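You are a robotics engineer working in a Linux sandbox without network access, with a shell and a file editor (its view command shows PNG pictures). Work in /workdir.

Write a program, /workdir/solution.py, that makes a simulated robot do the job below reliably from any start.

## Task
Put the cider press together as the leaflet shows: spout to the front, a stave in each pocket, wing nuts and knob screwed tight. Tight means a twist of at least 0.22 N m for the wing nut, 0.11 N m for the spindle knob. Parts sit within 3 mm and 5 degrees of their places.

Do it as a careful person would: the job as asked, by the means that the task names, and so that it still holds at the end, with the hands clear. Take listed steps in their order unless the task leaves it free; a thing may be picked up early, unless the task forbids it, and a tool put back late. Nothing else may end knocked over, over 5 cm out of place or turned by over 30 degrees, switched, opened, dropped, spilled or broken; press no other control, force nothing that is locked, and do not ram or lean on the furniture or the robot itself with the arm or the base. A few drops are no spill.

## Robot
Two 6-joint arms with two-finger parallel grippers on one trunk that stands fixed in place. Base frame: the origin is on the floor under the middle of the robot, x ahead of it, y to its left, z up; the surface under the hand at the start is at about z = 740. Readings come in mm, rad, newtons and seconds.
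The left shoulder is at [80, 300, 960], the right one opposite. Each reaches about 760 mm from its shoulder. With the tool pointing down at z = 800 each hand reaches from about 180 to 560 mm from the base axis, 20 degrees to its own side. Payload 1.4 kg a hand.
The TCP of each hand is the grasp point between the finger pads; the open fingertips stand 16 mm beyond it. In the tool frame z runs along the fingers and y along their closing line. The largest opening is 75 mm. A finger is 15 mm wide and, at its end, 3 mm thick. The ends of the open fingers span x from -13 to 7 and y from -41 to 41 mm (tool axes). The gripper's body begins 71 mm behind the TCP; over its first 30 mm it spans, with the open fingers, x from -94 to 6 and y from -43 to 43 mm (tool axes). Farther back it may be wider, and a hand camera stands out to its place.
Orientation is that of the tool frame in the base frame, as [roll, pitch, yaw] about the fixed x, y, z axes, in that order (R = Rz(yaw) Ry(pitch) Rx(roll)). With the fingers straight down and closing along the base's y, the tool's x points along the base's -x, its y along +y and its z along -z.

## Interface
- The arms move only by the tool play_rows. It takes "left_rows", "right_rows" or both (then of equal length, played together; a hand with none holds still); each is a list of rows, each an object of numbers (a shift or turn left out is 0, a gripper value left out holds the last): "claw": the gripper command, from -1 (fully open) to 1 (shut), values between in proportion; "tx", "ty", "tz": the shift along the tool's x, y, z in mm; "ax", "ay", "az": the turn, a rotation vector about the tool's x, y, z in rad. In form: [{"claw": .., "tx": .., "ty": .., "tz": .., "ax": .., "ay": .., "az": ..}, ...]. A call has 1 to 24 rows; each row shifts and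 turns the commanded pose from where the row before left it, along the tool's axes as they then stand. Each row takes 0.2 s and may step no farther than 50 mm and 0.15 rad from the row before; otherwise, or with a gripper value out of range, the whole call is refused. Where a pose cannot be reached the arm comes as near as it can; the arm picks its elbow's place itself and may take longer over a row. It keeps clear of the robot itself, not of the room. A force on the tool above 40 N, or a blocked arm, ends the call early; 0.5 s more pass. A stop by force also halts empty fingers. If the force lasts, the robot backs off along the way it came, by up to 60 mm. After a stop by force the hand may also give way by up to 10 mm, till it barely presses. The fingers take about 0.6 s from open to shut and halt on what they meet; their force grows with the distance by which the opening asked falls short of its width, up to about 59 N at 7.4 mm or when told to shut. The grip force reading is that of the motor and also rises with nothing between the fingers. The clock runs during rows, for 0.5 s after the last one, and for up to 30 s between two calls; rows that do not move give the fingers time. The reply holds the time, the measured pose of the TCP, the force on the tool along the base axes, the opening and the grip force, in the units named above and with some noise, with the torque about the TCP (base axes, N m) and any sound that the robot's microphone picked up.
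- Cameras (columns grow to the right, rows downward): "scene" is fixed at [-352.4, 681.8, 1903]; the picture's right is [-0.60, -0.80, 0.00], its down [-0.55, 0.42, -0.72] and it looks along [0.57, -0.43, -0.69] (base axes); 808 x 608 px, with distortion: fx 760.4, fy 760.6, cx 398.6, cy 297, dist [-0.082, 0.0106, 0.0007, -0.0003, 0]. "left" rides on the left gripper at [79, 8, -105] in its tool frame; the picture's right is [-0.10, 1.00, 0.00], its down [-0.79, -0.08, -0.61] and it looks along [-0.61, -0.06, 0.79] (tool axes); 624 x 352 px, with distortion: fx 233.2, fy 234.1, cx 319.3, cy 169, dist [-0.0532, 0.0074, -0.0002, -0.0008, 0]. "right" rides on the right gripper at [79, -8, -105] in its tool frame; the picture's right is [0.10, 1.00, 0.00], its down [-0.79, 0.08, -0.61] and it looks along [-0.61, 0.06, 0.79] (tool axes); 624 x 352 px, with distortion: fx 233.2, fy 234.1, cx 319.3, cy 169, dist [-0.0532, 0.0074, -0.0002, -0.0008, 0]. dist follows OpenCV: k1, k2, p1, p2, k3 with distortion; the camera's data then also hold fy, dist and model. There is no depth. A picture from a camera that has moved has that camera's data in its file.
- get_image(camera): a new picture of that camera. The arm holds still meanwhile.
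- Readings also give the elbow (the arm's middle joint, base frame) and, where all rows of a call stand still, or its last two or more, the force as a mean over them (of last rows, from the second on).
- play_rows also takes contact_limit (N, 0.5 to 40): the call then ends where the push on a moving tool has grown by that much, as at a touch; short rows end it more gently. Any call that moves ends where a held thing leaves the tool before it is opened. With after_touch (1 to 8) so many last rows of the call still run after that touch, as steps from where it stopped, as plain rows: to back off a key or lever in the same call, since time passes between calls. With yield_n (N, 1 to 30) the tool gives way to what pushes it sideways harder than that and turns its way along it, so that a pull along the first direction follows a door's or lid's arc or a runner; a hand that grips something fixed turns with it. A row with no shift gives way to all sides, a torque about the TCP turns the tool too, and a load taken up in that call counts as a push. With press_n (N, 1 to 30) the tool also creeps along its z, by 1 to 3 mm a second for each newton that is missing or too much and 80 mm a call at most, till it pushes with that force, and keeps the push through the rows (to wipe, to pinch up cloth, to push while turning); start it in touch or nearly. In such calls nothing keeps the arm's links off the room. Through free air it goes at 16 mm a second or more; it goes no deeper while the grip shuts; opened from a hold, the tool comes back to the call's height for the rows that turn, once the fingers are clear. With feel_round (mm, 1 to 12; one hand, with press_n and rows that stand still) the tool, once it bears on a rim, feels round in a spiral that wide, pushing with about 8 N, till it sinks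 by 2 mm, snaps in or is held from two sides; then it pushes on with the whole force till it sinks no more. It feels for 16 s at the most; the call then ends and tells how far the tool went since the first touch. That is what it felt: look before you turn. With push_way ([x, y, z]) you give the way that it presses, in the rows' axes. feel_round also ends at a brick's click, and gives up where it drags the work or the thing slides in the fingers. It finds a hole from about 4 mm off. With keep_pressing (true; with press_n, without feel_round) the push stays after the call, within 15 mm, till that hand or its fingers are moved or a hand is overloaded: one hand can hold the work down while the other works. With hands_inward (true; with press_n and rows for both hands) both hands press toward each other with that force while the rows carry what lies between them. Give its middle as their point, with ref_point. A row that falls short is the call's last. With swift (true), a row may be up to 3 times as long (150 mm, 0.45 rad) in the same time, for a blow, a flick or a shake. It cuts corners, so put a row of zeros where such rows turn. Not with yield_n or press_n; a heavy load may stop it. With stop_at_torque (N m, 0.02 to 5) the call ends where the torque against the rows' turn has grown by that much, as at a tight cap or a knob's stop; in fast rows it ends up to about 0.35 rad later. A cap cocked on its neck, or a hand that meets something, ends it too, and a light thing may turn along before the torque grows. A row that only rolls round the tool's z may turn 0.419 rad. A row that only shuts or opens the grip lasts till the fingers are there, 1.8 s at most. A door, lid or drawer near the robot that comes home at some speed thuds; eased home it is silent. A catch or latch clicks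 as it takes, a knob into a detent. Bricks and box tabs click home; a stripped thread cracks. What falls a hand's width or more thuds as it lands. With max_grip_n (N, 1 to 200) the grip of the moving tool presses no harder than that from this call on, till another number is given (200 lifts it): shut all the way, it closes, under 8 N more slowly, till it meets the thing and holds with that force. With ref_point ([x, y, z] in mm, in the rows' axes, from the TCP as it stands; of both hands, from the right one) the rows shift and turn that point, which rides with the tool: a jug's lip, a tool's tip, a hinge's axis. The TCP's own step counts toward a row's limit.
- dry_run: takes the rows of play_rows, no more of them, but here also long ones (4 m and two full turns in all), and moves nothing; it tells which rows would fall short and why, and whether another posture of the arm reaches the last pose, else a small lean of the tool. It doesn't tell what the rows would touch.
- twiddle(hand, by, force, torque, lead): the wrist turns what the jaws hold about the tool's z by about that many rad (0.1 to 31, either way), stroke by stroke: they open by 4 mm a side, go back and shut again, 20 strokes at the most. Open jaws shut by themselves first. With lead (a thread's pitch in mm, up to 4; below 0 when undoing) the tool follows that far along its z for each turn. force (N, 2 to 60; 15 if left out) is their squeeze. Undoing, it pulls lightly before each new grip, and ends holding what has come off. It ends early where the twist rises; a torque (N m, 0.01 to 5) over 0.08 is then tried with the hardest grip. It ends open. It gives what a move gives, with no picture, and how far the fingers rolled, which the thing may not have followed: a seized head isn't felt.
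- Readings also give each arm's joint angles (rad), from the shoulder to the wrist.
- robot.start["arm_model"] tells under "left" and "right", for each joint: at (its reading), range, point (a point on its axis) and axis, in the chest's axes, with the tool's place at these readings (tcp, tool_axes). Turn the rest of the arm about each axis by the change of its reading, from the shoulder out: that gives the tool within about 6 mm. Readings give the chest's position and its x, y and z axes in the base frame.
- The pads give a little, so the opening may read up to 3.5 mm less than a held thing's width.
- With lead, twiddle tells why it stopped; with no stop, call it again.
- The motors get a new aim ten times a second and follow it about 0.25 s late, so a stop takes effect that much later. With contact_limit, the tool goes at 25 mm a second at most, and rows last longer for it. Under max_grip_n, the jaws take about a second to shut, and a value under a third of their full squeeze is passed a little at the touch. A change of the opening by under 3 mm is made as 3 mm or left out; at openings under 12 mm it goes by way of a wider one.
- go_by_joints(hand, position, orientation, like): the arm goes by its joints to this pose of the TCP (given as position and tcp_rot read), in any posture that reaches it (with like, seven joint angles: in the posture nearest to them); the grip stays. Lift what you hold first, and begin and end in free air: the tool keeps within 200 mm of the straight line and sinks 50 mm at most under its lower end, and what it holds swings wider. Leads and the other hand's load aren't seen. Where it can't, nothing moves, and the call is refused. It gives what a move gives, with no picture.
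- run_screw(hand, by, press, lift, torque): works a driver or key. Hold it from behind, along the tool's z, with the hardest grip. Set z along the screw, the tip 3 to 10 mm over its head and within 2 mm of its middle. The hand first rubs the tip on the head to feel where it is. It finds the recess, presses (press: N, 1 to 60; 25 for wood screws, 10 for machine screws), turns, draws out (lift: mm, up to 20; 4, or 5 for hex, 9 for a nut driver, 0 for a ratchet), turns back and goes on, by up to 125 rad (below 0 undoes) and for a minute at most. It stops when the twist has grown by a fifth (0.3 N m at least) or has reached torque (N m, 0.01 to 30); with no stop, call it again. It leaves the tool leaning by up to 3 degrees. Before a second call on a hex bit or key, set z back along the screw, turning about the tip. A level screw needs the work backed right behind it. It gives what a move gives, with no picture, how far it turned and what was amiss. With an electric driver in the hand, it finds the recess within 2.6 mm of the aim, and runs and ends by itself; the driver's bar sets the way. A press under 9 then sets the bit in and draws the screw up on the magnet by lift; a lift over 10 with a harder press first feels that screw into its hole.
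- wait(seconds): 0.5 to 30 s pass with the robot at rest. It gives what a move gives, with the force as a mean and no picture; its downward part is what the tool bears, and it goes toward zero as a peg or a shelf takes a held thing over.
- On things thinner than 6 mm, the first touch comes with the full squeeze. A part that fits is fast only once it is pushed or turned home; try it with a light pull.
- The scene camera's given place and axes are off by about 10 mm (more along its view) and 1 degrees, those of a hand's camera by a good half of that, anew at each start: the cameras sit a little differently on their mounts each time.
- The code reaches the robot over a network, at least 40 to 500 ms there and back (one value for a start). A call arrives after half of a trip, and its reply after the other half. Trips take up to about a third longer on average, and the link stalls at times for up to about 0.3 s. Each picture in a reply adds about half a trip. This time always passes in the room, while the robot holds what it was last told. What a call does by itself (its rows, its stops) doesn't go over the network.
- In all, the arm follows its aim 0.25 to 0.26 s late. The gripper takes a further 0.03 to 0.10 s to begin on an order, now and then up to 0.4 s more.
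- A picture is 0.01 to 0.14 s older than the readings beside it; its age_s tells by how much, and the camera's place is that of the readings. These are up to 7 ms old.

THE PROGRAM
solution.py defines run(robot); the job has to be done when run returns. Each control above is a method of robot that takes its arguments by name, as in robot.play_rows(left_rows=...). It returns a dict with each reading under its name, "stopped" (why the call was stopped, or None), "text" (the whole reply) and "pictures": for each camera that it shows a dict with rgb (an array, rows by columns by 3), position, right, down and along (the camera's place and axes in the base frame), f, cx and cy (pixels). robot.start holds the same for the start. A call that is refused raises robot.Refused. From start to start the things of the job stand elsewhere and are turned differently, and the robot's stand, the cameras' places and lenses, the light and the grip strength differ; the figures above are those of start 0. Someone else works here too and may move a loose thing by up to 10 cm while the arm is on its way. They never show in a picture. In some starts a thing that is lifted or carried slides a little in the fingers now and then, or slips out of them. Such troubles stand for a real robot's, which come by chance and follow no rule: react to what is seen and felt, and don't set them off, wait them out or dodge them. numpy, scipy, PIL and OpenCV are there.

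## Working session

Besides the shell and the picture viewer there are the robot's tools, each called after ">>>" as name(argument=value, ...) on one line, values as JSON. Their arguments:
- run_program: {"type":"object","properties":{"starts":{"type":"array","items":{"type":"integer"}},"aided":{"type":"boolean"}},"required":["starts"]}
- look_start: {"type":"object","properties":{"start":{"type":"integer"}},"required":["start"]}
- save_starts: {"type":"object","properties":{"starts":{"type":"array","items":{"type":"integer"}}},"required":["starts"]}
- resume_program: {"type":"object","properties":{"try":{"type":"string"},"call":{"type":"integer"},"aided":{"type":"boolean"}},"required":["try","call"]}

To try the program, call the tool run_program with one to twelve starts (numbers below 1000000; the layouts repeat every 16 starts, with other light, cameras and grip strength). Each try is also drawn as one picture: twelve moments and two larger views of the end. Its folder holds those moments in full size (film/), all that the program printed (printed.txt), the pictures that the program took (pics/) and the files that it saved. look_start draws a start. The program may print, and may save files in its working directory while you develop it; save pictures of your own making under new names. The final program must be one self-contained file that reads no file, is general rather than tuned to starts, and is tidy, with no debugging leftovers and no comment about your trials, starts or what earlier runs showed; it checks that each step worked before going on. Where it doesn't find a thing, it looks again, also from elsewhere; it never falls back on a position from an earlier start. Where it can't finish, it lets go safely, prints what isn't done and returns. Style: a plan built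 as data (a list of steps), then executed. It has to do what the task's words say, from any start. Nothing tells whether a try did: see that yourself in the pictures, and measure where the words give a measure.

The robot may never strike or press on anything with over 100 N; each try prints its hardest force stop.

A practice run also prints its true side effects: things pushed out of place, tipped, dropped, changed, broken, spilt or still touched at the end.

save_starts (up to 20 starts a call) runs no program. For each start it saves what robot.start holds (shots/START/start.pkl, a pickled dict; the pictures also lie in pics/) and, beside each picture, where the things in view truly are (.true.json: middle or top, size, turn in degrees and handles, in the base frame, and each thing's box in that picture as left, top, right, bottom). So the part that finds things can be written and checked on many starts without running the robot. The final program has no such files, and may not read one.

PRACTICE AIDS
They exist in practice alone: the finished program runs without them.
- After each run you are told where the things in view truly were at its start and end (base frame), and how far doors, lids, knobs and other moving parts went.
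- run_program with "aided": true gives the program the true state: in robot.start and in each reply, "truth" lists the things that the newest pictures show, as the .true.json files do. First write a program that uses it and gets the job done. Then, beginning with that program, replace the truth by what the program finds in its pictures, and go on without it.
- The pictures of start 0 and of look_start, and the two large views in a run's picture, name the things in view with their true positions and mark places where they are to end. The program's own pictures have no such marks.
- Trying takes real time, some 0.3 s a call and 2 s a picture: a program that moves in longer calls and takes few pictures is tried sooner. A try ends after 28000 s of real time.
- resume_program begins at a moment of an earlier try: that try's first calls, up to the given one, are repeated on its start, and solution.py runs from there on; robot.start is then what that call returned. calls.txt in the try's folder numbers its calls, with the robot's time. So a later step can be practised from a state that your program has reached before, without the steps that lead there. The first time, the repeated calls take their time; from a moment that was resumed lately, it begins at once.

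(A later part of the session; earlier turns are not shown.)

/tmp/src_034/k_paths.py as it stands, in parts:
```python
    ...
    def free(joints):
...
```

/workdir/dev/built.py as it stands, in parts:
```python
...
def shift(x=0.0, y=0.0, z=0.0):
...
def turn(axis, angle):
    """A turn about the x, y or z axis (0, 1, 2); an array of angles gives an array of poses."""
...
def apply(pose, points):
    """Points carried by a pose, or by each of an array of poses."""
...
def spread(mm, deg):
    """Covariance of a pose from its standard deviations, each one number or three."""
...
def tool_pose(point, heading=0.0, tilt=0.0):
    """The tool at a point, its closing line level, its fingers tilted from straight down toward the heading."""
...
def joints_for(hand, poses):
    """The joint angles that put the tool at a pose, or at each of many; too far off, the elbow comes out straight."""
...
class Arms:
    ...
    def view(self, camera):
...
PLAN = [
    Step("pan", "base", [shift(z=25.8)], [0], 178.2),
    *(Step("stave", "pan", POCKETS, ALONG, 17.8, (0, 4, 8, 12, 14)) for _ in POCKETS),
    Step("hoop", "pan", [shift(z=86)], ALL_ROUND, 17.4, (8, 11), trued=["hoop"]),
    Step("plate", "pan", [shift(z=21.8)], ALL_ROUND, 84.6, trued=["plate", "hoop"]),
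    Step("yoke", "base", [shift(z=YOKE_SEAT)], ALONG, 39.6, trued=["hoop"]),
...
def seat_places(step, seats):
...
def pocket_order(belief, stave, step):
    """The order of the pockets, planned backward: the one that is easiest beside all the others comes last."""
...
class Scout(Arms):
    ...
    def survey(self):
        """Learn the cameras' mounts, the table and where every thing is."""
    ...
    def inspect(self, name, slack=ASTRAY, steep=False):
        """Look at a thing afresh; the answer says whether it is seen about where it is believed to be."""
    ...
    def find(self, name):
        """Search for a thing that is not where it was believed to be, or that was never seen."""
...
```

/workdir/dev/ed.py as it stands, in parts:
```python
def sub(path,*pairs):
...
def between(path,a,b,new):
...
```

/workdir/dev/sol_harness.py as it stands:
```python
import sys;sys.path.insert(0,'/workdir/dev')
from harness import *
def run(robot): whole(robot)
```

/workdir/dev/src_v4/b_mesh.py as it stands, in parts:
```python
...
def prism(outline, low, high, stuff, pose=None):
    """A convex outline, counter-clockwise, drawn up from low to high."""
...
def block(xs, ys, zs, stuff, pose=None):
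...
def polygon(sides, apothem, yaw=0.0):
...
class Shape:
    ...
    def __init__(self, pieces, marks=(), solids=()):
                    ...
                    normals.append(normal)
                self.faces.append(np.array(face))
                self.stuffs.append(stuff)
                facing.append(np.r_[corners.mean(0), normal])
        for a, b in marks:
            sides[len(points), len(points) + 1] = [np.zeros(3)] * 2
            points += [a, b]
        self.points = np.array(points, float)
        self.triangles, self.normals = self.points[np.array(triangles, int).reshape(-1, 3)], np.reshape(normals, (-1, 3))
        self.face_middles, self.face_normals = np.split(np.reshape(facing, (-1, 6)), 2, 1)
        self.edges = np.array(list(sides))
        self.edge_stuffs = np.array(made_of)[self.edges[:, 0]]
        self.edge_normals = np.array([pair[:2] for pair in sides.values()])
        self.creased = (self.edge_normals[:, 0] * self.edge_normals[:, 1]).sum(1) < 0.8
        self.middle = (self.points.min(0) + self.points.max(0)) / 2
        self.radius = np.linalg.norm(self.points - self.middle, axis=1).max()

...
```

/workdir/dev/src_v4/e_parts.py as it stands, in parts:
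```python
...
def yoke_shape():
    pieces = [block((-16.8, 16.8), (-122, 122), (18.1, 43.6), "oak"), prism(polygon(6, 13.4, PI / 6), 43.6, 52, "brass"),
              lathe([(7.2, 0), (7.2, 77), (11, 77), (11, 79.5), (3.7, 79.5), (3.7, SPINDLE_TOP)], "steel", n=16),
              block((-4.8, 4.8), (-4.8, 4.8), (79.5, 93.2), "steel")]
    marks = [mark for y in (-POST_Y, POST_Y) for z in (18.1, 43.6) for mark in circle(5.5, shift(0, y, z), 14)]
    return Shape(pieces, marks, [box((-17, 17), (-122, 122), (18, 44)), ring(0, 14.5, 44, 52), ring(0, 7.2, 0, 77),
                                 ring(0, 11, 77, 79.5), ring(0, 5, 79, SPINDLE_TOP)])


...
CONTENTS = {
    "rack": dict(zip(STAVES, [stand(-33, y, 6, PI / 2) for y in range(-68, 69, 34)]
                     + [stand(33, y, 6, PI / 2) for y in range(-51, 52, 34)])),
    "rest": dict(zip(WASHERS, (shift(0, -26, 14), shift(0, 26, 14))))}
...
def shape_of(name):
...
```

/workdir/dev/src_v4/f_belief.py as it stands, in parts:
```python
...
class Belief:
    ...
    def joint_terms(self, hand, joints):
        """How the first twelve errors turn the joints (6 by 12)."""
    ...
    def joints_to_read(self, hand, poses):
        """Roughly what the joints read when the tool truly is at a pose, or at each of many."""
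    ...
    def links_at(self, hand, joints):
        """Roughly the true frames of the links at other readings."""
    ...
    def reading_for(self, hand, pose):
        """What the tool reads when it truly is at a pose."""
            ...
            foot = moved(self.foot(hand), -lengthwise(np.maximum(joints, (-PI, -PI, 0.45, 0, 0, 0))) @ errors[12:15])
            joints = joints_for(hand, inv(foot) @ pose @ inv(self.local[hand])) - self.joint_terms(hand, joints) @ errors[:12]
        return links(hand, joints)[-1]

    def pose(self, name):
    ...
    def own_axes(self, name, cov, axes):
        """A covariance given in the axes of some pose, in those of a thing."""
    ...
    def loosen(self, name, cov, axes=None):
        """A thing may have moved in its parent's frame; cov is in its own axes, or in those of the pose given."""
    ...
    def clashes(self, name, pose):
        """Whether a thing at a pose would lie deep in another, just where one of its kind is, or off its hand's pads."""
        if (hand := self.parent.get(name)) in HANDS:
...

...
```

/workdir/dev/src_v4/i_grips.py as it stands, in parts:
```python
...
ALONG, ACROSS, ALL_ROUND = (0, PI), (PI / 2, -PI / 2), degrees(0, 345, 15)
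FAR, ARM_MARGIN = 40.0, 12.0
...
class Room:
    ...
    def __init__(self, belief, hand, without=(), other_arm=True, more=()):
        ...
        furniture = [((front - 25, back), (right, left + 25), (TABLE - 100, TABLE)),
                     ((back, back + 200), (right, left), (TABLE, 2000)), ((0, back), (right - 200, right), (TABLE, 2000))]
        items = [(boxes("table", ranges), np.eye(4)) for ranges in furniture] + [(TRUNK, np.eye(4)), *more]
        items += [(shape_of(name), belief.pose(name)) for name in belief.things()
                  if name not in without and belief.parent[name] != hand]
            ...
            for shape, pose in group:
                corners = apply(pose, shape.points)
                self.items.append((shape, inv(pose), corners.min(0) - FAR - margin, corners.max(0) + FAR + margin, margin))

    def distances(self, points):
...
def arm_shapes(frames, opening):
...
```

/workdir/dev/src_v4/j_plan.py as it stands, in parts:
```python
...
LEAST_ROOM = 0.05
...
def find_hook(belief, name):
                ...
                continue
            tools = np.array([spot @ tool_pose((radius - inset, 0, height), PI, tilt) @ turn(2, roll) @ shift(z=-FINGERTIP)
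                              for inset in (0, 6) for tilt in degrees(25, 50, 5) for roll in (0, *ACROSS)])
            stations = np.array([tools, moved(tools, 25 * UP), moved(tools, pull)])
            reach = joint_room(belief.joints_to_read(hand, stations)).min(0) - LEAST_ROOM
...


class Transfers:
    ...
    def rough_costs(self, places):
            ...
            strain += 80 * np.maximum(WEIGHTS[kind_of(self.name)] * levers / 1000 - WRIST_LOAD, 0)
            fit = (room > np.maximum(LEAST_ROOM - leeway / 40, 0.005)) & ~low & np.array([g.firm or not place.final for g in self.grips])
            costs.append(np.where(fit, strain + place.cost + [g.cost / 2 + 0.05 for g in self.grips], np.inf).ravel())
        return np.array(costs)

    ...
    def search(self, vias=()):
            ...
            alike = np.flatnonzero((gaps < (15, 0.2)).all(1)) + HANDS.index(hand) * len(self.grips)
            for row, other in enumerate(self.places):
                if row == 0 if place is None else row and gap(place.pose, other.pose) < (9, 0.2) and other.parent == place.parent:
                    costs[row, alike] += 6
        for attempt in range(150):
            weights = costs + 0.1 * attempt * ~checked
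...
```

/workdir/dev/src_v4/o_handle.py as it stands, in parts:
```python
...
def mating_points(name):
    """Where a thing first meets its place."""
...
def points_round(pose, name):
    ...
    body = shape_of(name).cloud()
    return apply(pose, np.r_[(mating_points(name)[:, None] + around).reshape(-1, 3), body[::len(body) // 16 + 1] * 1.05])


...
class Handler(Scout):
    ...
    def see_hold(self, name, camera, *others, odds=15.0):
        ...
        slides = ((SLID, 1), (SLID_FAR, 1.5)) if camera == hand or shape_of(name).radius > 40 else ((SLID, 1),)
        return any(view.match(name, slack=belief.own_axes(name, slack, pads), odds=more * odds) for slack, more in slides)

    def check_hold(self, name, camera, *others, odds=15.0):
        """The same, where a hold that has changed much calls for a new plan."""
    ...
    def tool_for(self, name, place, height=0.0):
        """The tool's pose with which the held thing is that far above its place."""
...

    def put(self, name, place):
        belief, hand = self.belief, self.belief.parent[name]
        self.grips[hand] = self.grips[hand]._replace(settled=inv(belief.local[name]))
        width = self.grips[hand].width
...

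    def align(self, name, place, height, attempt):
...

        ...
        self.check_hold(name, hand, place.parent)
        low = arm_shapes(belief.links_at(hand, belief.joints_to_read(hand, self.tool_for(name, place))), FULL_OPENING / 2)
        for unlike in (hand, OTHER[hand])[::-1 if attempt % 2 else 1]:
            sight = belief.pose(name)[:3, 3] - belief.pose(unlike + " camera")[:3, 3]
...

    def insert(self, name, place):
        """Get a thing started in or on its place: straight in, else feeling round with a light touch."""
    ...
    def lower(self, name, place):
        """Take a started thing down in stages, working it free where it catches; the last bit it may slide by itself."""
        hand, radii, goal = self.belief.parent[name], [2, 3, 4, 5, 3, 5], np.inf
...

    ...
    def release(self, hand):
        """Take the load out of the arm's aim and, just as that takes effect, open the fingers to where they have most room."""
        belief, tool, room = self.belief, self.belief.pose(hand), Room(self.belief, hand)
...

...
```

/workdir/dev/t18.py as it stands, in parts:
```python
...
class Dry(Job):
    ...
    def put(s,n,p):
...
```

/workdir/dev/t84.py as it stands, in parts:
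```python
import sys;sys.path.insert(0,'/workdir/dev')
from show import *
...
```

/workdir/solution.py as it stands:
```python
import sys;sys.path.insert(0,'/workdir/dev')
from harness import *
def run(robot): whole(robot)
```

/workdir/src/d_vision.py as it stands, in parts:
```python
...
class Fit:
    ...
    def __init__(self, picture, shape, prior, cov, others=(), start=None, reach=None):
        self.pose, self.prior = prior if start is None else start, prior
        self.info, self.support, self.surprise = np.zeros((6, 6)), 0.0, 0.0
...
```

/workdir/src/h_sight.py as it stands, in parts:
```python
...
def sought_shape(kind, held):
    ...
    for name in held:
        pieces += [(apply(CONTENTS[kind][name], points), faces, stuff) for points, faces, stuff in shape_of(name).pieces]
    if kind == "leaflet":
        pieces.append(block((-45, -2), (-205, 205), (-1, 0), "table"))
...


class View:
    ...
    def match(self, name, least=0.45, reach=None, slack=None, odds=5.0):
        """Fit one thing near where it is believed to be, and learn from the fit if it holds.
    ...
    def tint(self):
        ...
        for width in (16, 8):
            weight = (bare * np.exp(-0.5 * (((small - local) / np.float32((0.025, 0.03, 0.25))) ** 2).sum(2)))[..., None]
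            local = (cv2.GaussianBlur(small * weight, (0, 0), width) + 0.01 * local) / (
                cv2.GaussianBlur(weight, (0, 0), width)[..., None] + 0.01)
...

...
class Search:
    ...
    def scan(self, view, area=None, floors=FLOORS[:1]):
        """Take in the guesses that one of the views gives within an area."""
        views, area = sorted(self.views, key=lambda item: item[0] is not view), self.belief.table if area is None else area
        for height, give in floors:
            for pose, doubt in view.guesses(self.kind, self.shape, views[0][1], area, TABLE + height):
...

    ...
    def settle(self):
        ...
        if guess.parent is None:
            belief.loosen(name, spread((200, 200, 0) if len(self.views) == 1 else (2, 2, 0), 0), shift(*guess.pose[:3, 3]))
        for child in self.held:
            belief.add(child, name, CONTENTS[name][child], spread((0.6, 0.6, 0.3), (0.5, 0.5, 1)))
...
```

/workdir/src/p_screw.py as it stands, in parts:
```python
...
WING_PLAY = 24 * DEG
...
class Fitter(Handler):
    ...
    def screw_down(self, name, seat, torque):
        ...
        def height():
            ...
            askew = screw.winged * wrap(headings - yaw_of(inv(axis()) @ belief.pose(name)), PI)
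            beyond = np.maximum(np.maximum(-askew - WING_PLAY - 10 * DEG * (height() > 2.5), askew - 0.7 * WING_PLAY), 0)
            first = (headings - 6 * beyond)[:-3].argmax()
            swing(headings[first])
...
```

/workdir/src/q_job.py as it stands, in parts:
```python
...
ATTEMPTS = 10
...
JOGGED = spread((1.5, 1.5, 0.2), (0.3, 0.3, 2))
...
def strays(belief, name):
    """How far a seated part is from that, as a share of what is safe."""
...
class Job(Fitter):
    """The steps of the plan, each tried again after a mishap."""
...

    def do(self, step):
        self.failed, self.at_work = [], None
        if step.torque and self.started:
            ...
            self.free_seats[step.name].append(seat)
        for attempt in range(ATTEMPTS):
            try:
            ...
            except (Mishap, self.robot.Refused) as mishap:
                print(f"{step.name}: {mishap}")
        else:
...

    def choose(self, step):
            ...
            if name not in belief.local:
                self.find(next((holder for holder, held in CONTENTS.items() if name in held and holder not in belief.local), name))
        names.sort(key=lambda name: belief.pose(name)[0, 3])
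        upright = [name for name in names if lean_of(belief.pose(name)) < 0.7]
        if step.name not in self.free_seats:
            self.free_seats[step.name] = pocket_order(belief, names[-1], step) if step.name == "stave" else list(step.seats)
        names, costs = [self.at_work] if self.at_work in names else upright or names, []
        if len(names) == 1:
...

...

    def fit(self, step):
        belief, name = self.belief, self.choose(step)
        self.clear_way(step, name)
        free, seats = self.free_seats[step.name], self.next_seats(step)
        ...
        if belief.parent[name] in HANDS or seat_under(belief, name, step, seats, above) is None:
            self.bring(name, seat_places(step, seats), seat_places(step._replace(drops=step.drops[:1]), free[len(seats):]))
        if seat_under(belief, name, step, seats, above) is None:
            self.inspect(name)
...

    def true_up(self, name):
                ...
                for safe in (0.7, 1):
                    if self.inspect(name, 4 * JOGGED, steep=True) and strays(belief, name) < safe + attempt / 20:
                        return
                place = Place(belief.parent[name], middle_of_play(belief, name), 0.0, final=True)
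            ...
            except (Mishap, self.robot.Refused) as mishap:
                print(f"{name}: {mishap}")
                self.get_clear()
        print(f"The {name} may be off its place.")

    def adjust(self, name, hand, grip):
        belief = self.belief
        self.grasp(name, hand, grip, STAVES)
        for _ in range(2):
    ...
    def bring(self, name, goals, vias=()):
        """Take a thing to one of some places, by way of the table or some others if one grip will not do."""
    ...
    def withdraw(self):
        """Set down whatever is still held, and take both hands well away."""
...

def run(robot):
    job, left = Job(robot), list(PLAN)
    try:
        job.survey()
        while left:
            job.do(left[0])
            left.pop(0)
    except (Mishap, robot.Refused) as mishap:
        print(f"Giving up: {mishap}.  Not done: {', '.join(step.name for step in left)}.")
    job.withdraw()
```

```bash
cd /workdir; cp -r src dev/src_v5; grep -n "\.prior" dev/*.py | grep -v built | head -3; python - <<'E'
import sys;sys.path.insert(0,'/workdir/dev')
from ed import *
sub('src/b_mesh.py',
"""        self.triangles, self.normals = self.points[np.array(triangles, int).reshape(-1, 3)], np.reshape(normals, (-1, 3))
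""","""        self.triangles = self.points[np.array(triangles, int).reshape(-1, 3)]
        self.normals = np.reshape(normals, (-1, 3))
""")
sub('src/d_vision.py',"self.pose, self.prior = prior if start is None else start, prior","self.pose = prior if start is None else start")
sub('src/e_parts.py',
"""    pieces = [block((-16.8, 16.8), (-122, 122), (18.1, 43.6), "oak"), prism(polygon(6, 13.4, PI / 6), 43.6, 52, "brass"),
""","""    pieces = [block((-16.8, 16.8), (-122, 122), (18.1, 43.6), "oak"),
              prism(polygon(6, 13.4, PI / 6), 43.6, 52, "brass"),
""")
sub('src/f_belief.py',
"""            joints = joints_for(hand, inv(foot) @ pose @ inv(self.local[hand])) - self.joint_terms(hand, joints) @ errors[:12]
""","""            bent = self.joint_terms(hand, joints) @ errors[:12]
            joints = joints_for(hand, inv(foot) @ pose @ inv(self.local[hand])) - bent
""",
'''"""Whether a thing at a pose would lie deep in another, just where one of its kind is, or off its hand's pads."""''',
'''"""Whether a thing at a pose would lie deep in another, where one of its kind is, or off its hand's pads."""''')
sub('src/h_sight.py',
"""        pieces += [(apply(CONTENTS[kind][name], points), faces, stuff) for points, faces, stuff in shape_of(name).pieces]
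""","""        pieces += [(apply(CONTENTS[kind][name], points), *rest) for points, *rest in shape_of(name).pieces]
""",
"""            weight = (bare * np.exp(-0.5 * (((small - local) / np.float32((0.025, 0.03, 0.25))) ** 2).sum(2)))[..., None]
""","""            unlike = (((small - local) / np.float32((0.025, 0.03, 0.25))) ** 2).sum(2)
            weight = (bare * np.exp(-0.5 * unlike))[..., None]
""",
"""        views, area = sorted(self.views, key=lambda item: item[0] is not view), self.belief.table if area is None else area
""","""        views = sorted(self.views, key=lambda item: item[0] is not view)
        area = self.belief.table if area is None else area
""",
"""            belief.loosen(name, spread((200, 200, 0) if len(self.views) == 1 else (2, 2, 0), 0), shift(*guess.pose[:3, 3]))
""","""            doubt = 200 if len(self.views) == 1 else 2
            belief.loosen(name, spread((doubt, doubt, 0), 0), shift(*guess.pose[:3, 3]))
""")
sub('src/i_grips.py',
"""                     ((back, back + 200), (right, left), (TABLE, 2000)), ((0, back), (right - 200, right), (TABLE, 2000))]
""","""                     ((back, back + 200), (right, left), (TABLE, 2000)),
                     ((0, back), (right - 200, right), (TABLE, 2000))]
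""",
"""                corners = apply(pose, shape.points)
                self.items.append((shape, inv(pose), corners.min(0) - FAR - margin, corners.max(0) + FAR + margin, margin))
""","""                corners, around = apply(pose, shape.points), FAR + margin
                self.items.append((shape, inv(pose), corners.min(0) - around, corners.max(0) + around, margin))
""")
sub('src/j_plan.py',
"""            tools = np.array([spot @ tool_pose((radius - inset, 0, height), PI, tilt) @ turn(2, roll) @ shift(z=-FINGERTIP)
                              for inset in (0, 6) for tilt in degrees(25, 50, 5) for roll in (0, *ACROSS)])
""","""            tips = np.array([spot @ tool_pose((radius - inset, 0, height), PI, tilt) @ turn(2, roll)
                             for inset in (0, 6) for tilt in degrees(25, 50, 5) for roll in (0, *ACROSS)])
            tools = tips @ shift(z=-FINGERTIP)
""",
"""            fit = (room > np.maximum(LEAST_ROOM - leeway / 40, 0.005)) & ~low & np.array([g.firm or not place.final for g in self.grips])
""","""            firm = np.array([grip.firm or not place.final for grip in self.grips])
            fit = (room > np.maximum(LEAST_ROOM - leeway / 40, 0.005)) & ~low & firm
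""",
"""            for row, other in enumerate(self.places):
                if row == 0 if place is None else row and gap(place.pose, other.pose) < (9, 0.2) and other.parent == place.parent:
                    costs[row, alike] += 6
""","""            where = [0] if place is None else [
                row for row, other in enumerate(self.places)
                if row and other.parent == place.parent and gap(place.pose, other.pose)[0] < 9]
            costs[np.ix_(np.array(where, int), alike)] += 6
""")
sub('src/o_handle.py',
"""    return apply(pose, np.r_[(mating_points(name)[:, None] + around).reshape(-1, 3), body[::len(body) // 16 + 1] * 1.05])
""","""    mating = (mating_points(name)[:, None] + around).reshape(-1, 3)
    return apply(pose, np.r_[mating, body[::len(body) // 16 + 1] * 1.05])
""",
"""        return any(view.match(name, slack=belief.own_axes(name, slack, pads), odds=more * odds) for slack, more in slides)
""","""        return any(view.match(name, slack=belief.own_axes(name, slack, pads), odds=more * odds)
                   for slack, more in slides)
""",
"""        low = arm_shapes(belief.links_at(hand, belief.joints_to_read(hand, self.tool_for(name, place))), FULL_OPENING / 2)
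""","""        seated = belief.joints_to_read(hand, self.tool_for(name, place))
        low = arm_shapes(belief.links_at(hand, seated), FULL_OPENING / 2)
""",
'''"""Take a started thing down in stages, working it free where it catches; the last bit it may slide by itself."""''',
'''"""Take a started thing down in stages, working it free where it catches; the last bit it may slide alone."""''',
'''"""Take the load out of the arm's aim and, just as that takes effect, open the fingers to where they have most room."""''',
'''"""Take the load out of the arm's aim and, as that takes effect, open the fingers where they have room."""''')
sub('src/p_screw.py',
"""            beyond = np.maximum(np.maximum(-askew - WING_PLAY - 10 * DEG * (height() > 2.5), askew - 0.7 * WING_PLAY), 0)
""","""            beyond = np.abs(askew - np.clip(askew, -WING_PLAY - 10 * DEG * (height() > 2.5), 0.7 * WING_PLAY))
""")
sub('src/q_job.py',
"""        for attempt in range(ATTEMPTS):""","""        for _ in range(ATTEMPTS):""",
"""                self.find(next((holder for holder, held in CONTENTS.items() if name in held and holder not in belief.local), name))
""","""                holders = [holder for holder, held in CONTENTS.items() if name in held and holder not in belief.local]
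                self.find(holders[0] if holders else name)
""",
"""            self.free_seats[step.name] = pocket_order(belief, names[-1], step) if step.name == "stave" else list(step.seats)
""","""            ordered = step.name == "stave"
            self.free_seats[step.name] = pocket_order(belief, names[-1], step) if ordered else list(step.seats)
""",
"""            self.bring(name, seat_places(step, seats), seat_places(step._replace(drops=step.drops[:1]), free[len(seats):]))
""","""            later_seats = seat_places(step._replace(drops=step.drops[:1]), free[len(seats):])
            self.bring(name, seat_places(step, seats), later_seats)
""",
"""                    if self.inspect(name, 4 * JOGGED, steep=True) and strays(belief, name) < safe + attempt / 20:
""","""                    if self.inspect(name, 4 * JOGGED, steep=True) and strays(belief, name) < safe + attempt / 20:
""")
E
awk 'length>120{print FILENAME":"FNR": "$0}' src/*.py
```

```text
src/q_job.py:119:         """See that a seated part is near the middle of its play; while it is not, take hold of it and slide it there."""
```

```bash
cd /workdir; python - <<'E'
import sys;sys.path.insert(0,'/workdir/dev')
from ed import *
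sub('src/q_job.py',
'''"""See that a seated part is near the middle of its play; while it is not, take hold of it and slide it there."""''',
'''"""See that a seated part is near the middle of its play; while it is not, take it and slide it there."""''',
'''    def do(self, step):
''','''    def say(self, text):
        print(f"{self.reply['time_s']:.0f} s: {text}")

    def do(self, step):
        """Carry out one step.  A step that tightens takes up a screw that an earlier one has started."""
''',
'''                print(f"{step.name}: {mishap}")''','''                self.say(mishap)''',
'''                print(f"{name}: {mishap}")''','''                self.say(mishap)''',
'''        print(f"The {name} may be off its place.")''','''        self.say(f"the {name} may be off its place")''',
'''    def fit(self, step):
''','''    def fit(self, step):
        """Bring a step's thing to its seat unless it is there, screw it down if need be, and see that it sits right."""
''',
'''    def adjust(self, name, hand, grip):
''','''    def adjust(self, name, hand, grip):
        """Take hold of a seated part and slide it to the middle of its play without lifting it."""
''')
between('src/q_job.py','def run(robot):',None,'''def run(robot):
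    job, left = Job(robot), list(PLAN)
    try:
        job.survey()
        while left:
            job.do(left[0])
            left.pop(0)
        job.say("the press is put together")
    except Exception as trouble:
        job.say(f"giving up ({trouble!r}); not done: {', '.join(step.name for step in left)}")
    try:
        job.withdraw()
    except (Mishap, robot.Refused) as mishap:
        job.say(f"the hands may not be clear: {mishap}")
''')
sub('src/o_handle.py','''    def put(self, name, place):
''','''    def put(self, name, place):
        """Carry a held thing to a place, bring it down there and let go of it."""
''')
E
awk 'length>120{print FILENAME":"FNR": "$0}' src/*.py; python dev/build.py; ulimit -v 2500000; OMP_NUM_THREADS=1 ONLY="" timeout 500 python dev/t18.py 144 2>&1 | tail -30
```

```text
144:  pa:rw3t25c4 1:lw32t25c2@-40 9:lw10t50c9d8@-80 2:lw32t5c4@80 3:lw10t15c7d8@40 4:lw10t24c5@0 5:lw10t15c1@120 6:lw10t40c1@-120 7:lw10t10c3@160 8:lw10t20c2@-160 ho:lw14t15c5 <h lt20c1> pl:lw30t25c1 <p lt20c1> <h lt20c1> yo:lw22t53c26/60> yo:lw34t30c1 <h lt55c5> <h lt55c5> <p lt80c9> wa:rw25t30c6 wa:lw25t10c8 nu:lw19t20c5 nu:rw19t20c6~r155 <h lt55c5>~l170 <h lt55c5> wh:rw7t35c5 <w lt35c2> kn:rw26t40c4~l140 <h NONE> <p NONE> 146s
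```

```bash
cd /workdir; cp dev/sol_harness.py solution.py
```

```text
(no output)
```

>>> run_program(starts=[146,147,153,155,158,157,172])

```text
start 146: the program ran to its end; ended at 2406 s after 1172 calls; force stops 0; side effects: none; picture: runs/053_start146/film.png
truly, at the start (base frame, mm): juice pan middle [380.0, -336.0, 752.0], turned 90.0 degrees; oak stave middle [357.0, 417.0, 796.0], turned -83.0 degrees; oak stave middle [361.0, 383.0, 796.0], turned -83.0 degrees; oak stave middle [365.0, 350.0, 796.0], turned -83.0 degrees; oak stave middle [369.0, 316.0, 796.0], turned -83.0 degrees; oak stave middle [373.0, 282.0, 796.0], turned -83.0 degrees; oak stave middle [424.0, 408.0, 796.0], turned -83.0 degrees; oak stave middle [429.0, 375.0, 796.0], turned -83.0 degrees; oak stave middle [433.0, 341.0, 796.0], turned -83.0 degrees; oak stave middle [437.0, 307.0, 796.0], turned -83.0 degrees; basket hoop middle [671.0, 331.0, 750.0], turned 19.0 degrees; pressing plate middle [670.0, 528.0, 790.0], turned -148.0 degrees; press yoke middle [612.0, 74.0, 801.0], turned 57.0 degrees; post washer middle [358.0, 112.0, 755.0], turned -80.0 degrees; post washer middle [367.0, 61.0, 755.0], turned -80.0 degrees; hand wheel middle [627.0, -199.0, 746.0], turned -62.0 degrees
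truly, at the end (base frame, mm): juice pan middle [483.0, 51.0, 778.0], turned -90.0 degrees; oak stave middle [537.0, 87.0, 820.0], turned 40.0 degrees; oak stave middle [537.0, 15.0, 820.0], turned 140.0 degrees; oak stave middle [442.0, 70.0, 820.0], turned -20.0 degrees; oak stave middle [466.0, 99.0, 820.0], turned -60.0 degrees; oak stave middle [466.0, 2.0, 820.0], turned -120.0 degrees; oak stave middle [505.0, 106.0, 820.0], turned -100.0 degrees; oak stave middle [551.0, 50.0, 820.0], turned 180.0 degrees; oak stave middle [504.0, -4.0, 820.0], turned -80.0 degrees; oak stave middle [442.0, 32.0, 820.0], turned -160.0 degrees; basket hoop middle [494.0, 51.0, 862.0], turned -58.0 degrees; pressing plate middle [495.0, 51.0, 838.0], turned 169.0 degrees; press yoke middle [494.0, 50.0, 949.0], turned 90.0 degrees; post washer middle [495.0, 153.0, 943.0], turned 66.0 degrees; post washer middle [495.0, -52.0, 943.0], turned -22.0 degrees; hand wheel middle [494.0, 50.0, 984.0], turned 1.0 degrees
step 0 pan done: call 88 (69 calls, 331 s)
step 1 stave done: call 125 (37 calls, 260 s)
step 2 stave done: call 154 (29 calls, 114 s)
step 3 stave done: call 184 (30 calls, 121 s)
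step 4 stave done: call 217 (33 calls, 138 s)
step 5 stave done: call 249 (32 calls, 120 s)
step 6 stave done: call 275 (26 calls, 84 s)
step 7 stave done: call 301 (26 calls, 89 s)
step 8 stave done: call 330 (29 calls, 112 s)
step 9 stave done: call 359 (29 calls, 74 s)
step 10 hoop done: call 394 (35 calls, 117 s)
step 11 plate done: call 434 (40 calls, 134 s)
step 12 yoke done: call 489 (55 calls, 262 s)
step 13 washer done: call 514 (25 calls, 142 s)
step 14 washer done: call 538 (24 calls, 106 s)
1150 s: the nut 2 has slipped out of the fingers
step 15 nut done: call 569 (31 calls, 116 s)
1190 s: the left arm finds no free path
step 16 nut done: call 609 (40 calls, 336 s)
step 17 nut done: call 800 (191 calls, 783 s)
step 18 nut done: call 996 (196 calls, 699 s)
step 19 wheel done: call 1028 (32 calls, 117 s)
step 20 knob done: call 1170 (142 calls, 705 s)

start 147: the program ran to its end; ended at 2639 s after 1156 calls; force stops 2, the hardest at 40 N; side effects: none; picture: runs/053_start147/film.png
truly, at the start (base frame, mm): juice pan middle [359.0, -318.0, 752.0], turned -98.0 degrees; oak stave middle [363.0, 375.0, 796.0], turned -98.0 degrees; oak stave middle [358.0, 341.0, 796.0], turned -98.0 degrees; oak stave middle [353.0, 308.0, 796.0], turned -98.0 degrees; oak stave middle [348.0, 274.0, 796.0], turned -98.0 degrees; oak stave middle [343.0, 240.0, 796.0], turned -98.0 degrees; oak stave middle [426.0, 348.0, 796.0], turned -98.0 degrees; oak stave middle [421.0, 315.0, 796.0], turned -98.0 degrees; oak stave middle [416.0, 281.0, 796.0], turned -98.0 degrees; oak stave middle [411.0, 248.0, 796.0], turned -98.0 degrees; basket hoop middle [566.0, 237.0, 750.0], turned -2.0 degrees; pressing plate middle [625.0, 397.0, 790.0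], turned -100.0 degrees; press yoke middle [692.0, 3.0, 791.0], turned 117.0 degrees; post washer middle [324.0, 47.0, 755.0], turned -100.0 degrees; post washer middle [315.0, -5.0, 755.0], turned -100.0 degrees; hand wheel middle [613.0, -254.0, 746.0], turned -73.0 degrees
truly, at the end (base frame, mm): juice pan middle [432.0, -1.0, 778.0], turned -90.0 degrees; oak stave middle [416.0, -49.0, 820.0], turned -119.0 degrees; oak stave middle [417.0, 48.0, 820.0], turned -60.0 degrees; oak stave middle [500.0, -1.0, 820.0], turned 180.0 degrees; oak stave middle [487.0, 35.0, 820.0], turned -140.0 degrees; oak stave middle [487.0, -37.0, 820.0], turned -40.0 degrees; oak stave middle [392.0, -20.0, 820.0], turned -160.0 degrees; oak stave middle [392.0, 18.0, 820.0], turned -20.0 degrees; oak stave middle [454.0, -56.0, 820.0], turned -80.0 degrees; oak stave middle [454.0, 54.0, 820.0], turned -101.0 degrees; basket hoop middle [445.0, 0.0, 862.0], turned -64.0 degrees; pressing plate middle [445.0, -3.0, 838.0], turned -129.0 degrees; press yoke middle [445.0, 1.0, 949.0], turned 90.0 degrees; post washer middle [445.0, 103.0, 943.0], turned -83.0 degrees; post washer middle [446.0, -102.0, 943.0], turned -103.0 degrees; hand wheel middle [444.0, 1.0, 984.0], turned -89.0 degrees
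step 0 pan done: call 62 (43 calls, 215 s)
step 1 stave done: call 91 (29 calls, 157 s)
step 2 stave done: call 121 (30 calls, 165 s)
step 3 stave done: call 149 (28 calls, 129 s)
step 4 stave done: call 177 (28 calls, 134 s)
step 5 stave done: call 206 (29 calls, 128 s)
step 6 stave done: call 234 (28 calls, 102 s)
step 7 stave done: call 260 (26 calls, 121 s)
step 8 stave done: call 285 (25 calls, 89 s)
step 9 stave done: call 314 (29 calls, 88 s)
851 s: the hand is held back on its way to the hoop
889 s: the hand is held back on its way to the hoop
step 10 hoop done: call 453 (139 calls, 603 s)
step 11 plate done: call 496 (43 calls, 165 s)
step 12 yoke done: call 531 (35 calls, 130 s)
step 13 washer done: call 557 (26 calls, 138 s)
step 14 washer done: call 584 (27 calls, 130 s)
step 15 nut done: call 615 (31 calls, 137 s)
step 16 nut done: call 646 (31 calls, 166 s)
step 17 nut done: call 814 (168 calls, 807 s)
step 18 nut done: call 974 (160 calls, 585 s)
step 19 wheel done: call 1006 (32 calls, 101 s)
step 20 knob done: call 1155 (149 calls, 803 s)

start 153: the program ran to its end; ended at 2644 s after 1396 calls; force stops 0; side effects: none; picture: runs/053_start153/film.png
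truly, at the start (base frame, mm): juice pan middle [430.0, -311.0, 752.0], turned -63.0 degrees; oak stave middle [438.0, 326.0, 796.0], turned -112.0 degrees; oak stave middle [426.0, 294.0, 796.0], turned -112.0 degrees; oak stave middle [413.0, 262.0, 796.0], turned -112.0 degrees; oak stave middle [400.0, 231.0, 796.0], turned -112.0 degrees; oak stave middle [388.0, 199.0, 796.0], turned -112.0 degrees; oak stave middle [493.0, 285.0, 796.0], turned -112.0 degrees; oak stave middle [481.0, 254.0, 796.0], turned -112.0 degrees; oak stave middle [468.0, 222.0, 796.0], turned -112.0 degrees; oak stave middle [455.0, 191.0, 796.0], turned -112.0 degrees; basket hoop middle [674.0, 211.0, 750.0], turned 104.0 degrees; pressing plate middle [538.0, 463.0, 790.0], turned 80.0 degrees; press yoke middle [686.0, -20.0, 797.0], turned 33.0 degrees; post washer middle [390.0, 14.0, 755.0], turned -65.0 degrees; post washer middle [412.0, -33.0, 755.0], turned -65.0 degrees; hand wheel middle [660.0, -205.0, 746.0], turned 90.0 degrees
truly, at the end (base frame, mm): juice pan middle [533.0, 1.0, 778.0], turned -90.0 degrees; oak stave middle [554.0, 56.0, 820.0], turned -101.0 degrees; oak stave middle [587.0, 37.0, 820.0], turned -141.0 degrees; oak stave middle [554.0, -54.0, 820.0], turned -80.0 degrees; oak stave middle [601.0, 1.0, 820.0], turned 180.0 degrees; oak stave middle [587.0, -36.0, 820.0], turned 140.0 degrees; oak stave middle [492.0, -18.0, 820.0], turned -160.0 degrees; oak stave middle [517.0, 50.0, 820.0], turned -62.0 degrees; oak stave middle [492.0, 21.0, 820.0], turned 159.0 degrees; oak stave middle [516.0, -48.0, 820.0], turned -119.0 degrees; basket hoop middle [544.0, -1.0, 863.0], turned 40.0 degrees; pressing plate middle [545.0, 1.0, 838.0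], turned 33.0 degrees; press yoke middle [545.0, 1.0, 949.0], turned 90.0 degrees; post washer middle [544.0, -103.0, 943.0], turned 157.0 degrees; post washer middle [545.0, 101.0, 943.0], turned 157.0 degrees; hand wheel middle [545.0, 1.0, 984.0], turned 89.0 degrees
step 0 pan done: call 84 (65 calls, 349 s)
step 1 stave done: call 115 (31 calls, 133 s)
step 2 stave done: call 145 (30 calls, 136 s)
step 3 stave done: call 179 (34 calls, 132 s)
step 4 stave done: call 211 (32 calls, 161 s)
step 5 stave done: call 241 (30 calls, 114 s)
step 6 stave done: call 267 (26 calls, 84 s)
step 7 stave done: call 297 (30 calls, 81 s)
step 8 stave done: call 324 (27 calls, 128 s)
step 9 stave done: call 354 (30 calls, 108 s)
step 10 hoop done: call 432 (78 calls, 279 s)
step 11 plate done: call 473 (41 calls, 148 s)
954 s: the yoke has slipped out of the fingers
step 12 yoke done: call 561 (88 calls, 353 s)
step 13 washer done: call 588 (27 calls, 113 s)
step 14 washer done: call 615 (27 calls, 96 s)
step 15 nut done: call 641 (26 calls, 88 s)
step 16 nut done: call 668 (27 calls, 92 s)
step 17 nut done: call 918 (250 calls, 901 s)
step 18 nut done: call 1165 (247 calls, 887 s)
step 19 wheel done: call 1197 (32 calls, 80 s)
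step 20 knob done: call 1394 (197 calls, 824 s)

start 155: the simulator could not run this start; take another

start 158: the program ran to its end; ended at 2423 s after 1189 calls; force stops 0; side effects: none; picture: runs/053_start158/film.png
truly, at the start (base frame, mm): juice pan middle [363.0, -155.0, 752.0], turned -86.0 degrees; oak stave middle [302.0, 498.0, 796.0], turned -82.0 degrees; oak stave middle [307.0, 464.0, 796.0], turned -82.0 degrees; oak stave middle [311.0, 431.0, 796.0], turned -82.0 degrees; oak stave middle [316.0, 397.0, 796.0], turned -82.0 degrees; oak stave middle [321.0, 363.0, 796.0], turned -82.0 degrees; oak stave middle [370.0, 490.0, 796.0], turned -82.0 degrees; oak stave middle [374.0, 457.0, 796.0], turned -82.0 degrees; oak stave middle [379.0, 423.0, 796.0], turned -82.0 degrees; oak stave middle [384.0, 389.0, 796.0], turned -82.0 degrees; basket hoop middle [586.0, 355.0, 750.0], turned -82.0 degrees; pressing plate middle [616.0, 531.0, 790.0], turned 24.0 degrees; press yoke middle [579.0, 130.0, 797.0], turned 22.0 degrees; post washer middle [310.0, 182.0, 755.0], turned -81.0 degrees; post washer middle [318.0, 131.0, 755.0], turned -81.0 degrees; hand wheel middle [551.0, -82.0, 746.0], turned -91.0 degrees
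truly, at the end (base frame, mm): juice pan middle [432.0, 150.0, 778.0], turned -90.0 degrees; oak stave middle [454.0, 206.0, 820.0], turned 80.0 degrees; oak stave middle [500.0, 150.0, 820.0], turned -180.0 degrees; oak stave middle [416.0, 198.0, 820.0], turned -60.0 degrees; oak stave middle [454.0, 95.0, 820.0], turned -80.0 degrees; oak stave middle [417.0, 101.0, 820.0], turned -120.0 degrees; oak stave middle [392.0, 169.0, 820.0], turned -20.0 degrees; oak stave middle [392.0, 131.0, 820.0], turned -158.0 degrees; basket hoop middle [445.0, 150.0, 862.0], turned -94.0 degrees; pressing plate middle [446.0, 150.0, 838.0], turned 9.0 degrees; press yoke middle [445.0, 150.0, 949.0], turned 90.0 degrees; post washer middle [445.0, 252.0, 943.0], turned -82.0 degrees; post washer middle [444.0, 48.0, 943.0], turned 143.0 degrees; hand wheel middle [445.0, 150.0, 984.0], turned -90.0 degrees; wing nut middle [445.0, 252.0, 956.0], turned -105.0 degrees; wing nut middle [445.0, 48.0, 956.0], turned 59.0 degrees
102 s: the yoke has slipped out of the fingers
178 s: the yoke has slipped out of the fingers
step 0 pan done: call 95 (77 calls, 477 s)
step 1 stave done: call 123 (28 calls, 186 s)
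step 2 stave done: call 154 (31 calls, 176 s)
step 3 stave done: call 185 (31 calls, 146 s)
step 4 stave done: call 215 (30 calls, 117 s)
step 5 stave done: call 245 (30 calls, 99 s)
step 6 stave done: call 275 (30 calls, 105 s)
step 7 stave done: call 306 (31 calls, 126 s)
step 8 stave done: call 334 (28 calls, 103 s)
step 9 stave done: call 361 (27 calls, 79 s)
step 10 hoop done: call 421 (60 calls, 230 s)
step 11 plate done: call 463 (42 calls, 141 s)
step 12 yoke done: call 495 (32 calls, 114 s)
step 13 washer done: call 520 (25 calls, 137 s)
step 14 washer done: call 563 (43 calls, 201 s)
step 15 nut done: call 589 (26 calls, 81 s)
step 16 nut done: call 619 (30 calls, 103 s)
step 17 nut done: call 842 (223 calls, 806 s)
step 18 nut done: call 981 (139 calls, 530 s)
step 19 wheel done: call 1013 (32 calls, 96 s)
step 20 knob done: call 1188 (175 calls, 767 s)

start 157: the program ran to its end; ended at 2635 s after 1348 calls; force stops 3, the hardest at 43 N; side effects: none; picture: runs/053_start157/film.png
truly, at the start (base frame, mm): juice pan middle [434.0, -297.0, 752.0], turned 103.0 degrees; oak stave middle [437.0, 374.0, 796.0], turned -102.0 degrees; oak stave middle [430.0, 341.0, 796.0], turned -102.0 degrees; oak stave middle [423.0, 308.0, 796.0], turned -102.0 degrees; oak stave middle [416.0, 274.0, 796.0], turned -102.0 degrees; oak stave middle [409.0, 241.0, 796.0], turned -102.0 degrees; oak stave middle [498.0, 344.0, 796.0], turned -102.0 degrees; oak stave middle [491.0, 311.0, 796.0], turned -102.0 degrees; oak stave middle [484.0, 278.0, 796.0], turned -102.0 degrees; oak stave middle [477.0, 244.0, 796.0], turned -102.0 degrees; basket hoop middle [649.0, 268.0, 750.0], turned -121.0 degrees; pressing plate middle [756.0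, 448.0, 790.0], turned 23.0 degrees; press yoke middle [672.0, 22.0, 797.0], turned 14.0 degrees; post washer middle [407.0, 32.0, 755.0], turned -73.0 degrees; post washer middle [422.0, -18.0, 755.0], turned -73.0 degrees; hand wheel middle [648.0, -191.0, 746.0], turned -92.0 degrees
truly, at the end (base frame, mm): juice pan middle [532.0, 49.0, 778.0], turned -90.0 degrees; oak stave middle [587.0, 85.0, 820.0], turned -140.0 degrees; oak stave middle [516.0, 0.0, 820.0], turned -120.0 degrees; oak stave middle [554.0, 104.0, 820.0], turned -100.0 degrees; oak stave middle [554.0, -6.0, 820.0], turned -80.0 degrees; oak stave middle [600.0, 49.0, 820.0], turned 180.0 degrees; oak stave middle [491.0, 30.0, 820.0], turned -159.0 degrees; oak stave middle [587.0, 13.0, 820.0], turned 140.0 degrees; oak stave middle [516.0, 98.0, 820.0], turned -60.0 degrees; oak stave middle [491.0, 68.0, 820.0], turned 161.0 degrees; basket hoop middle [544.0, 49.0, 862.0], turned -112.0 degrees; pressing plate middle [545.0, 50.0, 838.0], turned 39.0 degrees; press yoke middle [545.0, 50.0, 949.0], turned -90.0 degrees; post washer middle [545.0, 152.0, 943.0], turned 115.0 degrees; post washer middle [545.0, -52.0, 943.0], turned -86.0 degrees; hand wheel middle [545.0, 50.0, 984.0], turned -88.0 degrees
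128 s: the pan is not where it was
step 0 pan done: call 83 (65 calls, 360 s)
step 1 stave done: call 108 (25 calls, 124 s)
step 2 stave done: call 136 (28 calls, 122 s)
step 3 stave done: call 159 (23 calls, 92 s)
step 4 stave done: call 188 (29 calls, 126 s)
step 5 stave done: call 216 (28 calls, 111 s)
step 6 stave done: call 245 (29 calls, 108 s)
step 7 stave done: call 270 (25 calls, 78 s)
step 8 stave done: call 301 (31 calls, 142 s)
step 9 stave done: call 328 (27 calls, 89 s)
step 10 hoop done: call 399 (71 calls, 238 s)
step 11 plate done: call 439 (40 calls, 150 s)
step 12 yoke done: call 476 (37 calls, 130 s)
step 13 washer done: call 503 (27 calls, 138 s)
step 14 washer done: call 531 (28 calls, 131 s)
1107 s: the hand has no room at the nut 2
step 15 nut done: call 563 (32 calls, 138 s)
step 16 nut done: call 594 (31 calls, 109 s)
1609 s: the fingers closed to 0.0 mm on the nut 1
step 17 nut done: call 821 (227 calls, 969 s)
step 18 nut done: call 1044 (223 calls, 802 s)
step 19 wheel done: call 1099 (55 calls, 184 s)
step 20 knob done: call 1347 (248 calls, 1023 s)

start 172: the program ran to its end; ended at 2581 s after 1208 calls; force stops 1, the hardest at 40 N; side effects: none; picture: runs/053_start172/film.png
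truly, at the start (base frame, mm): juice pan middle [407.0, -220.0, 752.0], turned -93.0 degrees; oak stave middle [398.0, 405.0, 796.0], turned -91.0 degrees; oak stave middle [397.0, 371.0, 796.0], turned -91.0 degrees; oak stave middle [396.0, 337.0, 796.0], turned -91.0 degrees; oak stave middle [396.0, 303.0, 796.0], turned -91.0 degrees; oak stave middle [395.0, 269.0, 796.0], turned -91.0 degrees; oak stave middle [464.0, 387.0, 796.0], turned -91.0 degrees; oak stave middle [463.0, 353.0, 796.0], turned -91.0 degrees; oak stave middle [462.0, 319.0, 796.0], turned -91.0 degrees; oak stave middle [461.0, 285.0, 796.0], turned -91.0 degrees; basket hoop middle [659.0, 259.0, 750.0], turned 41.0 degrees; pressing plate middle [490.0, 490.0, 790.0], turned 174.0 degrees; press yoke middle [714.0, -24.0, 791.0], turned 14.0 degrees; post washer middle [336.0, 84.0, 755.0], turned -92.0 degrees; post washer middle [335.0, 32.0, 755.0], turned -92.0 degrees; hand wheel middle [592.0, -207.0, 746.0], turned -83.0 degrees
truly, at the end (base frame, mm): juice pan middle [483.0, 50.0, 778.0], turned -91.0 degrees; oak stave middle [504.0, -6.0, 820.0], turned -80.0 degrees; oak stave middle [506.0, 105.0, 820.0], turned -101.0 degrees; oak stave middle [551.0, 49.0, 820.0], turned 180.0 degrees; oak stave middle [537.0, 13.0, 820.0], turned 140.0 degrees; oak stave middle [539.0, 85.0, 820.0], turned -141.0 degrees; oak stave middle [442.0, 31.0, 820.0], turned -161.0 degrees; oak stave middle [442.0, 69.0, 820.0], turned -22.0 degrees; oak stave middle [466.0, 1.0, 820.0], turned -121.0 degrees; oak stave middle [467.0, 98.0, 820.0], turned -62.0 degrees; basket hoop middle [494.0, 49.0, 862.0], turned -21.0 degrees; pressing plate middle [494.0, 51.0, 838.0], turned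 92.0 degrees; press yoke middle [495.0, 49.0, 949.0], turned -90.0 degrees; post washer middle [495.0, -52.0, 943.0], turned -97.0 degrees; post washer middle [495.0, 151.0, 943.0], turned -68.0 degrees; hand wheel middle [495.0, 49.0, 984.0], turned -90.0 degrees
step 0 pan done: call 63 (45 calls, 236 s)
step 1 stave done: call 91 (28 calls, 126 s)
step 2 stave done: call 121 (30 calls, 121 s)
step 3 stave done: call 152 (31 calls, 117 s)
step 4 stave done: call 182 (30 calls, 137 s)
step 5 stave done: call 213 (31 calls, 152 s)
step 6 stave done: call 238 (25 calls, 92 s)
step 7 stave done: call 272 (34 calls, 131 s)
step 8 stave done: call 305 (33 calls, 138 s)
step 9 stave done: call 338 (33 calls, 123 s)
step 10 hoop done: call 365 (27 calls, 129 s)
step 11 plate done: call 407 (42 calls, 160 s)
step 12 yoke done: call 472 (65 calls, 276 s)
step 13 washer done: call 500 (28 calls, 145 s)
1107 s: the washer 2 has shifted in the fingers
step 14 washer done: call 566 (66 calls, 297 s)
step 15 nut done: call 594 (28 calls, 117 s)
step 16 nut done: call 641 (47 calls, 229 s)
step 17 nut done: call 833 (192 calls, 855 s)
step 18 nut done: call 974 (141 calls, 572 s)
step 19 wheel done: call 1041 (67 calls, 266 s)
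step 20 knob done: call 1207 (166 calls, 790 s)
```

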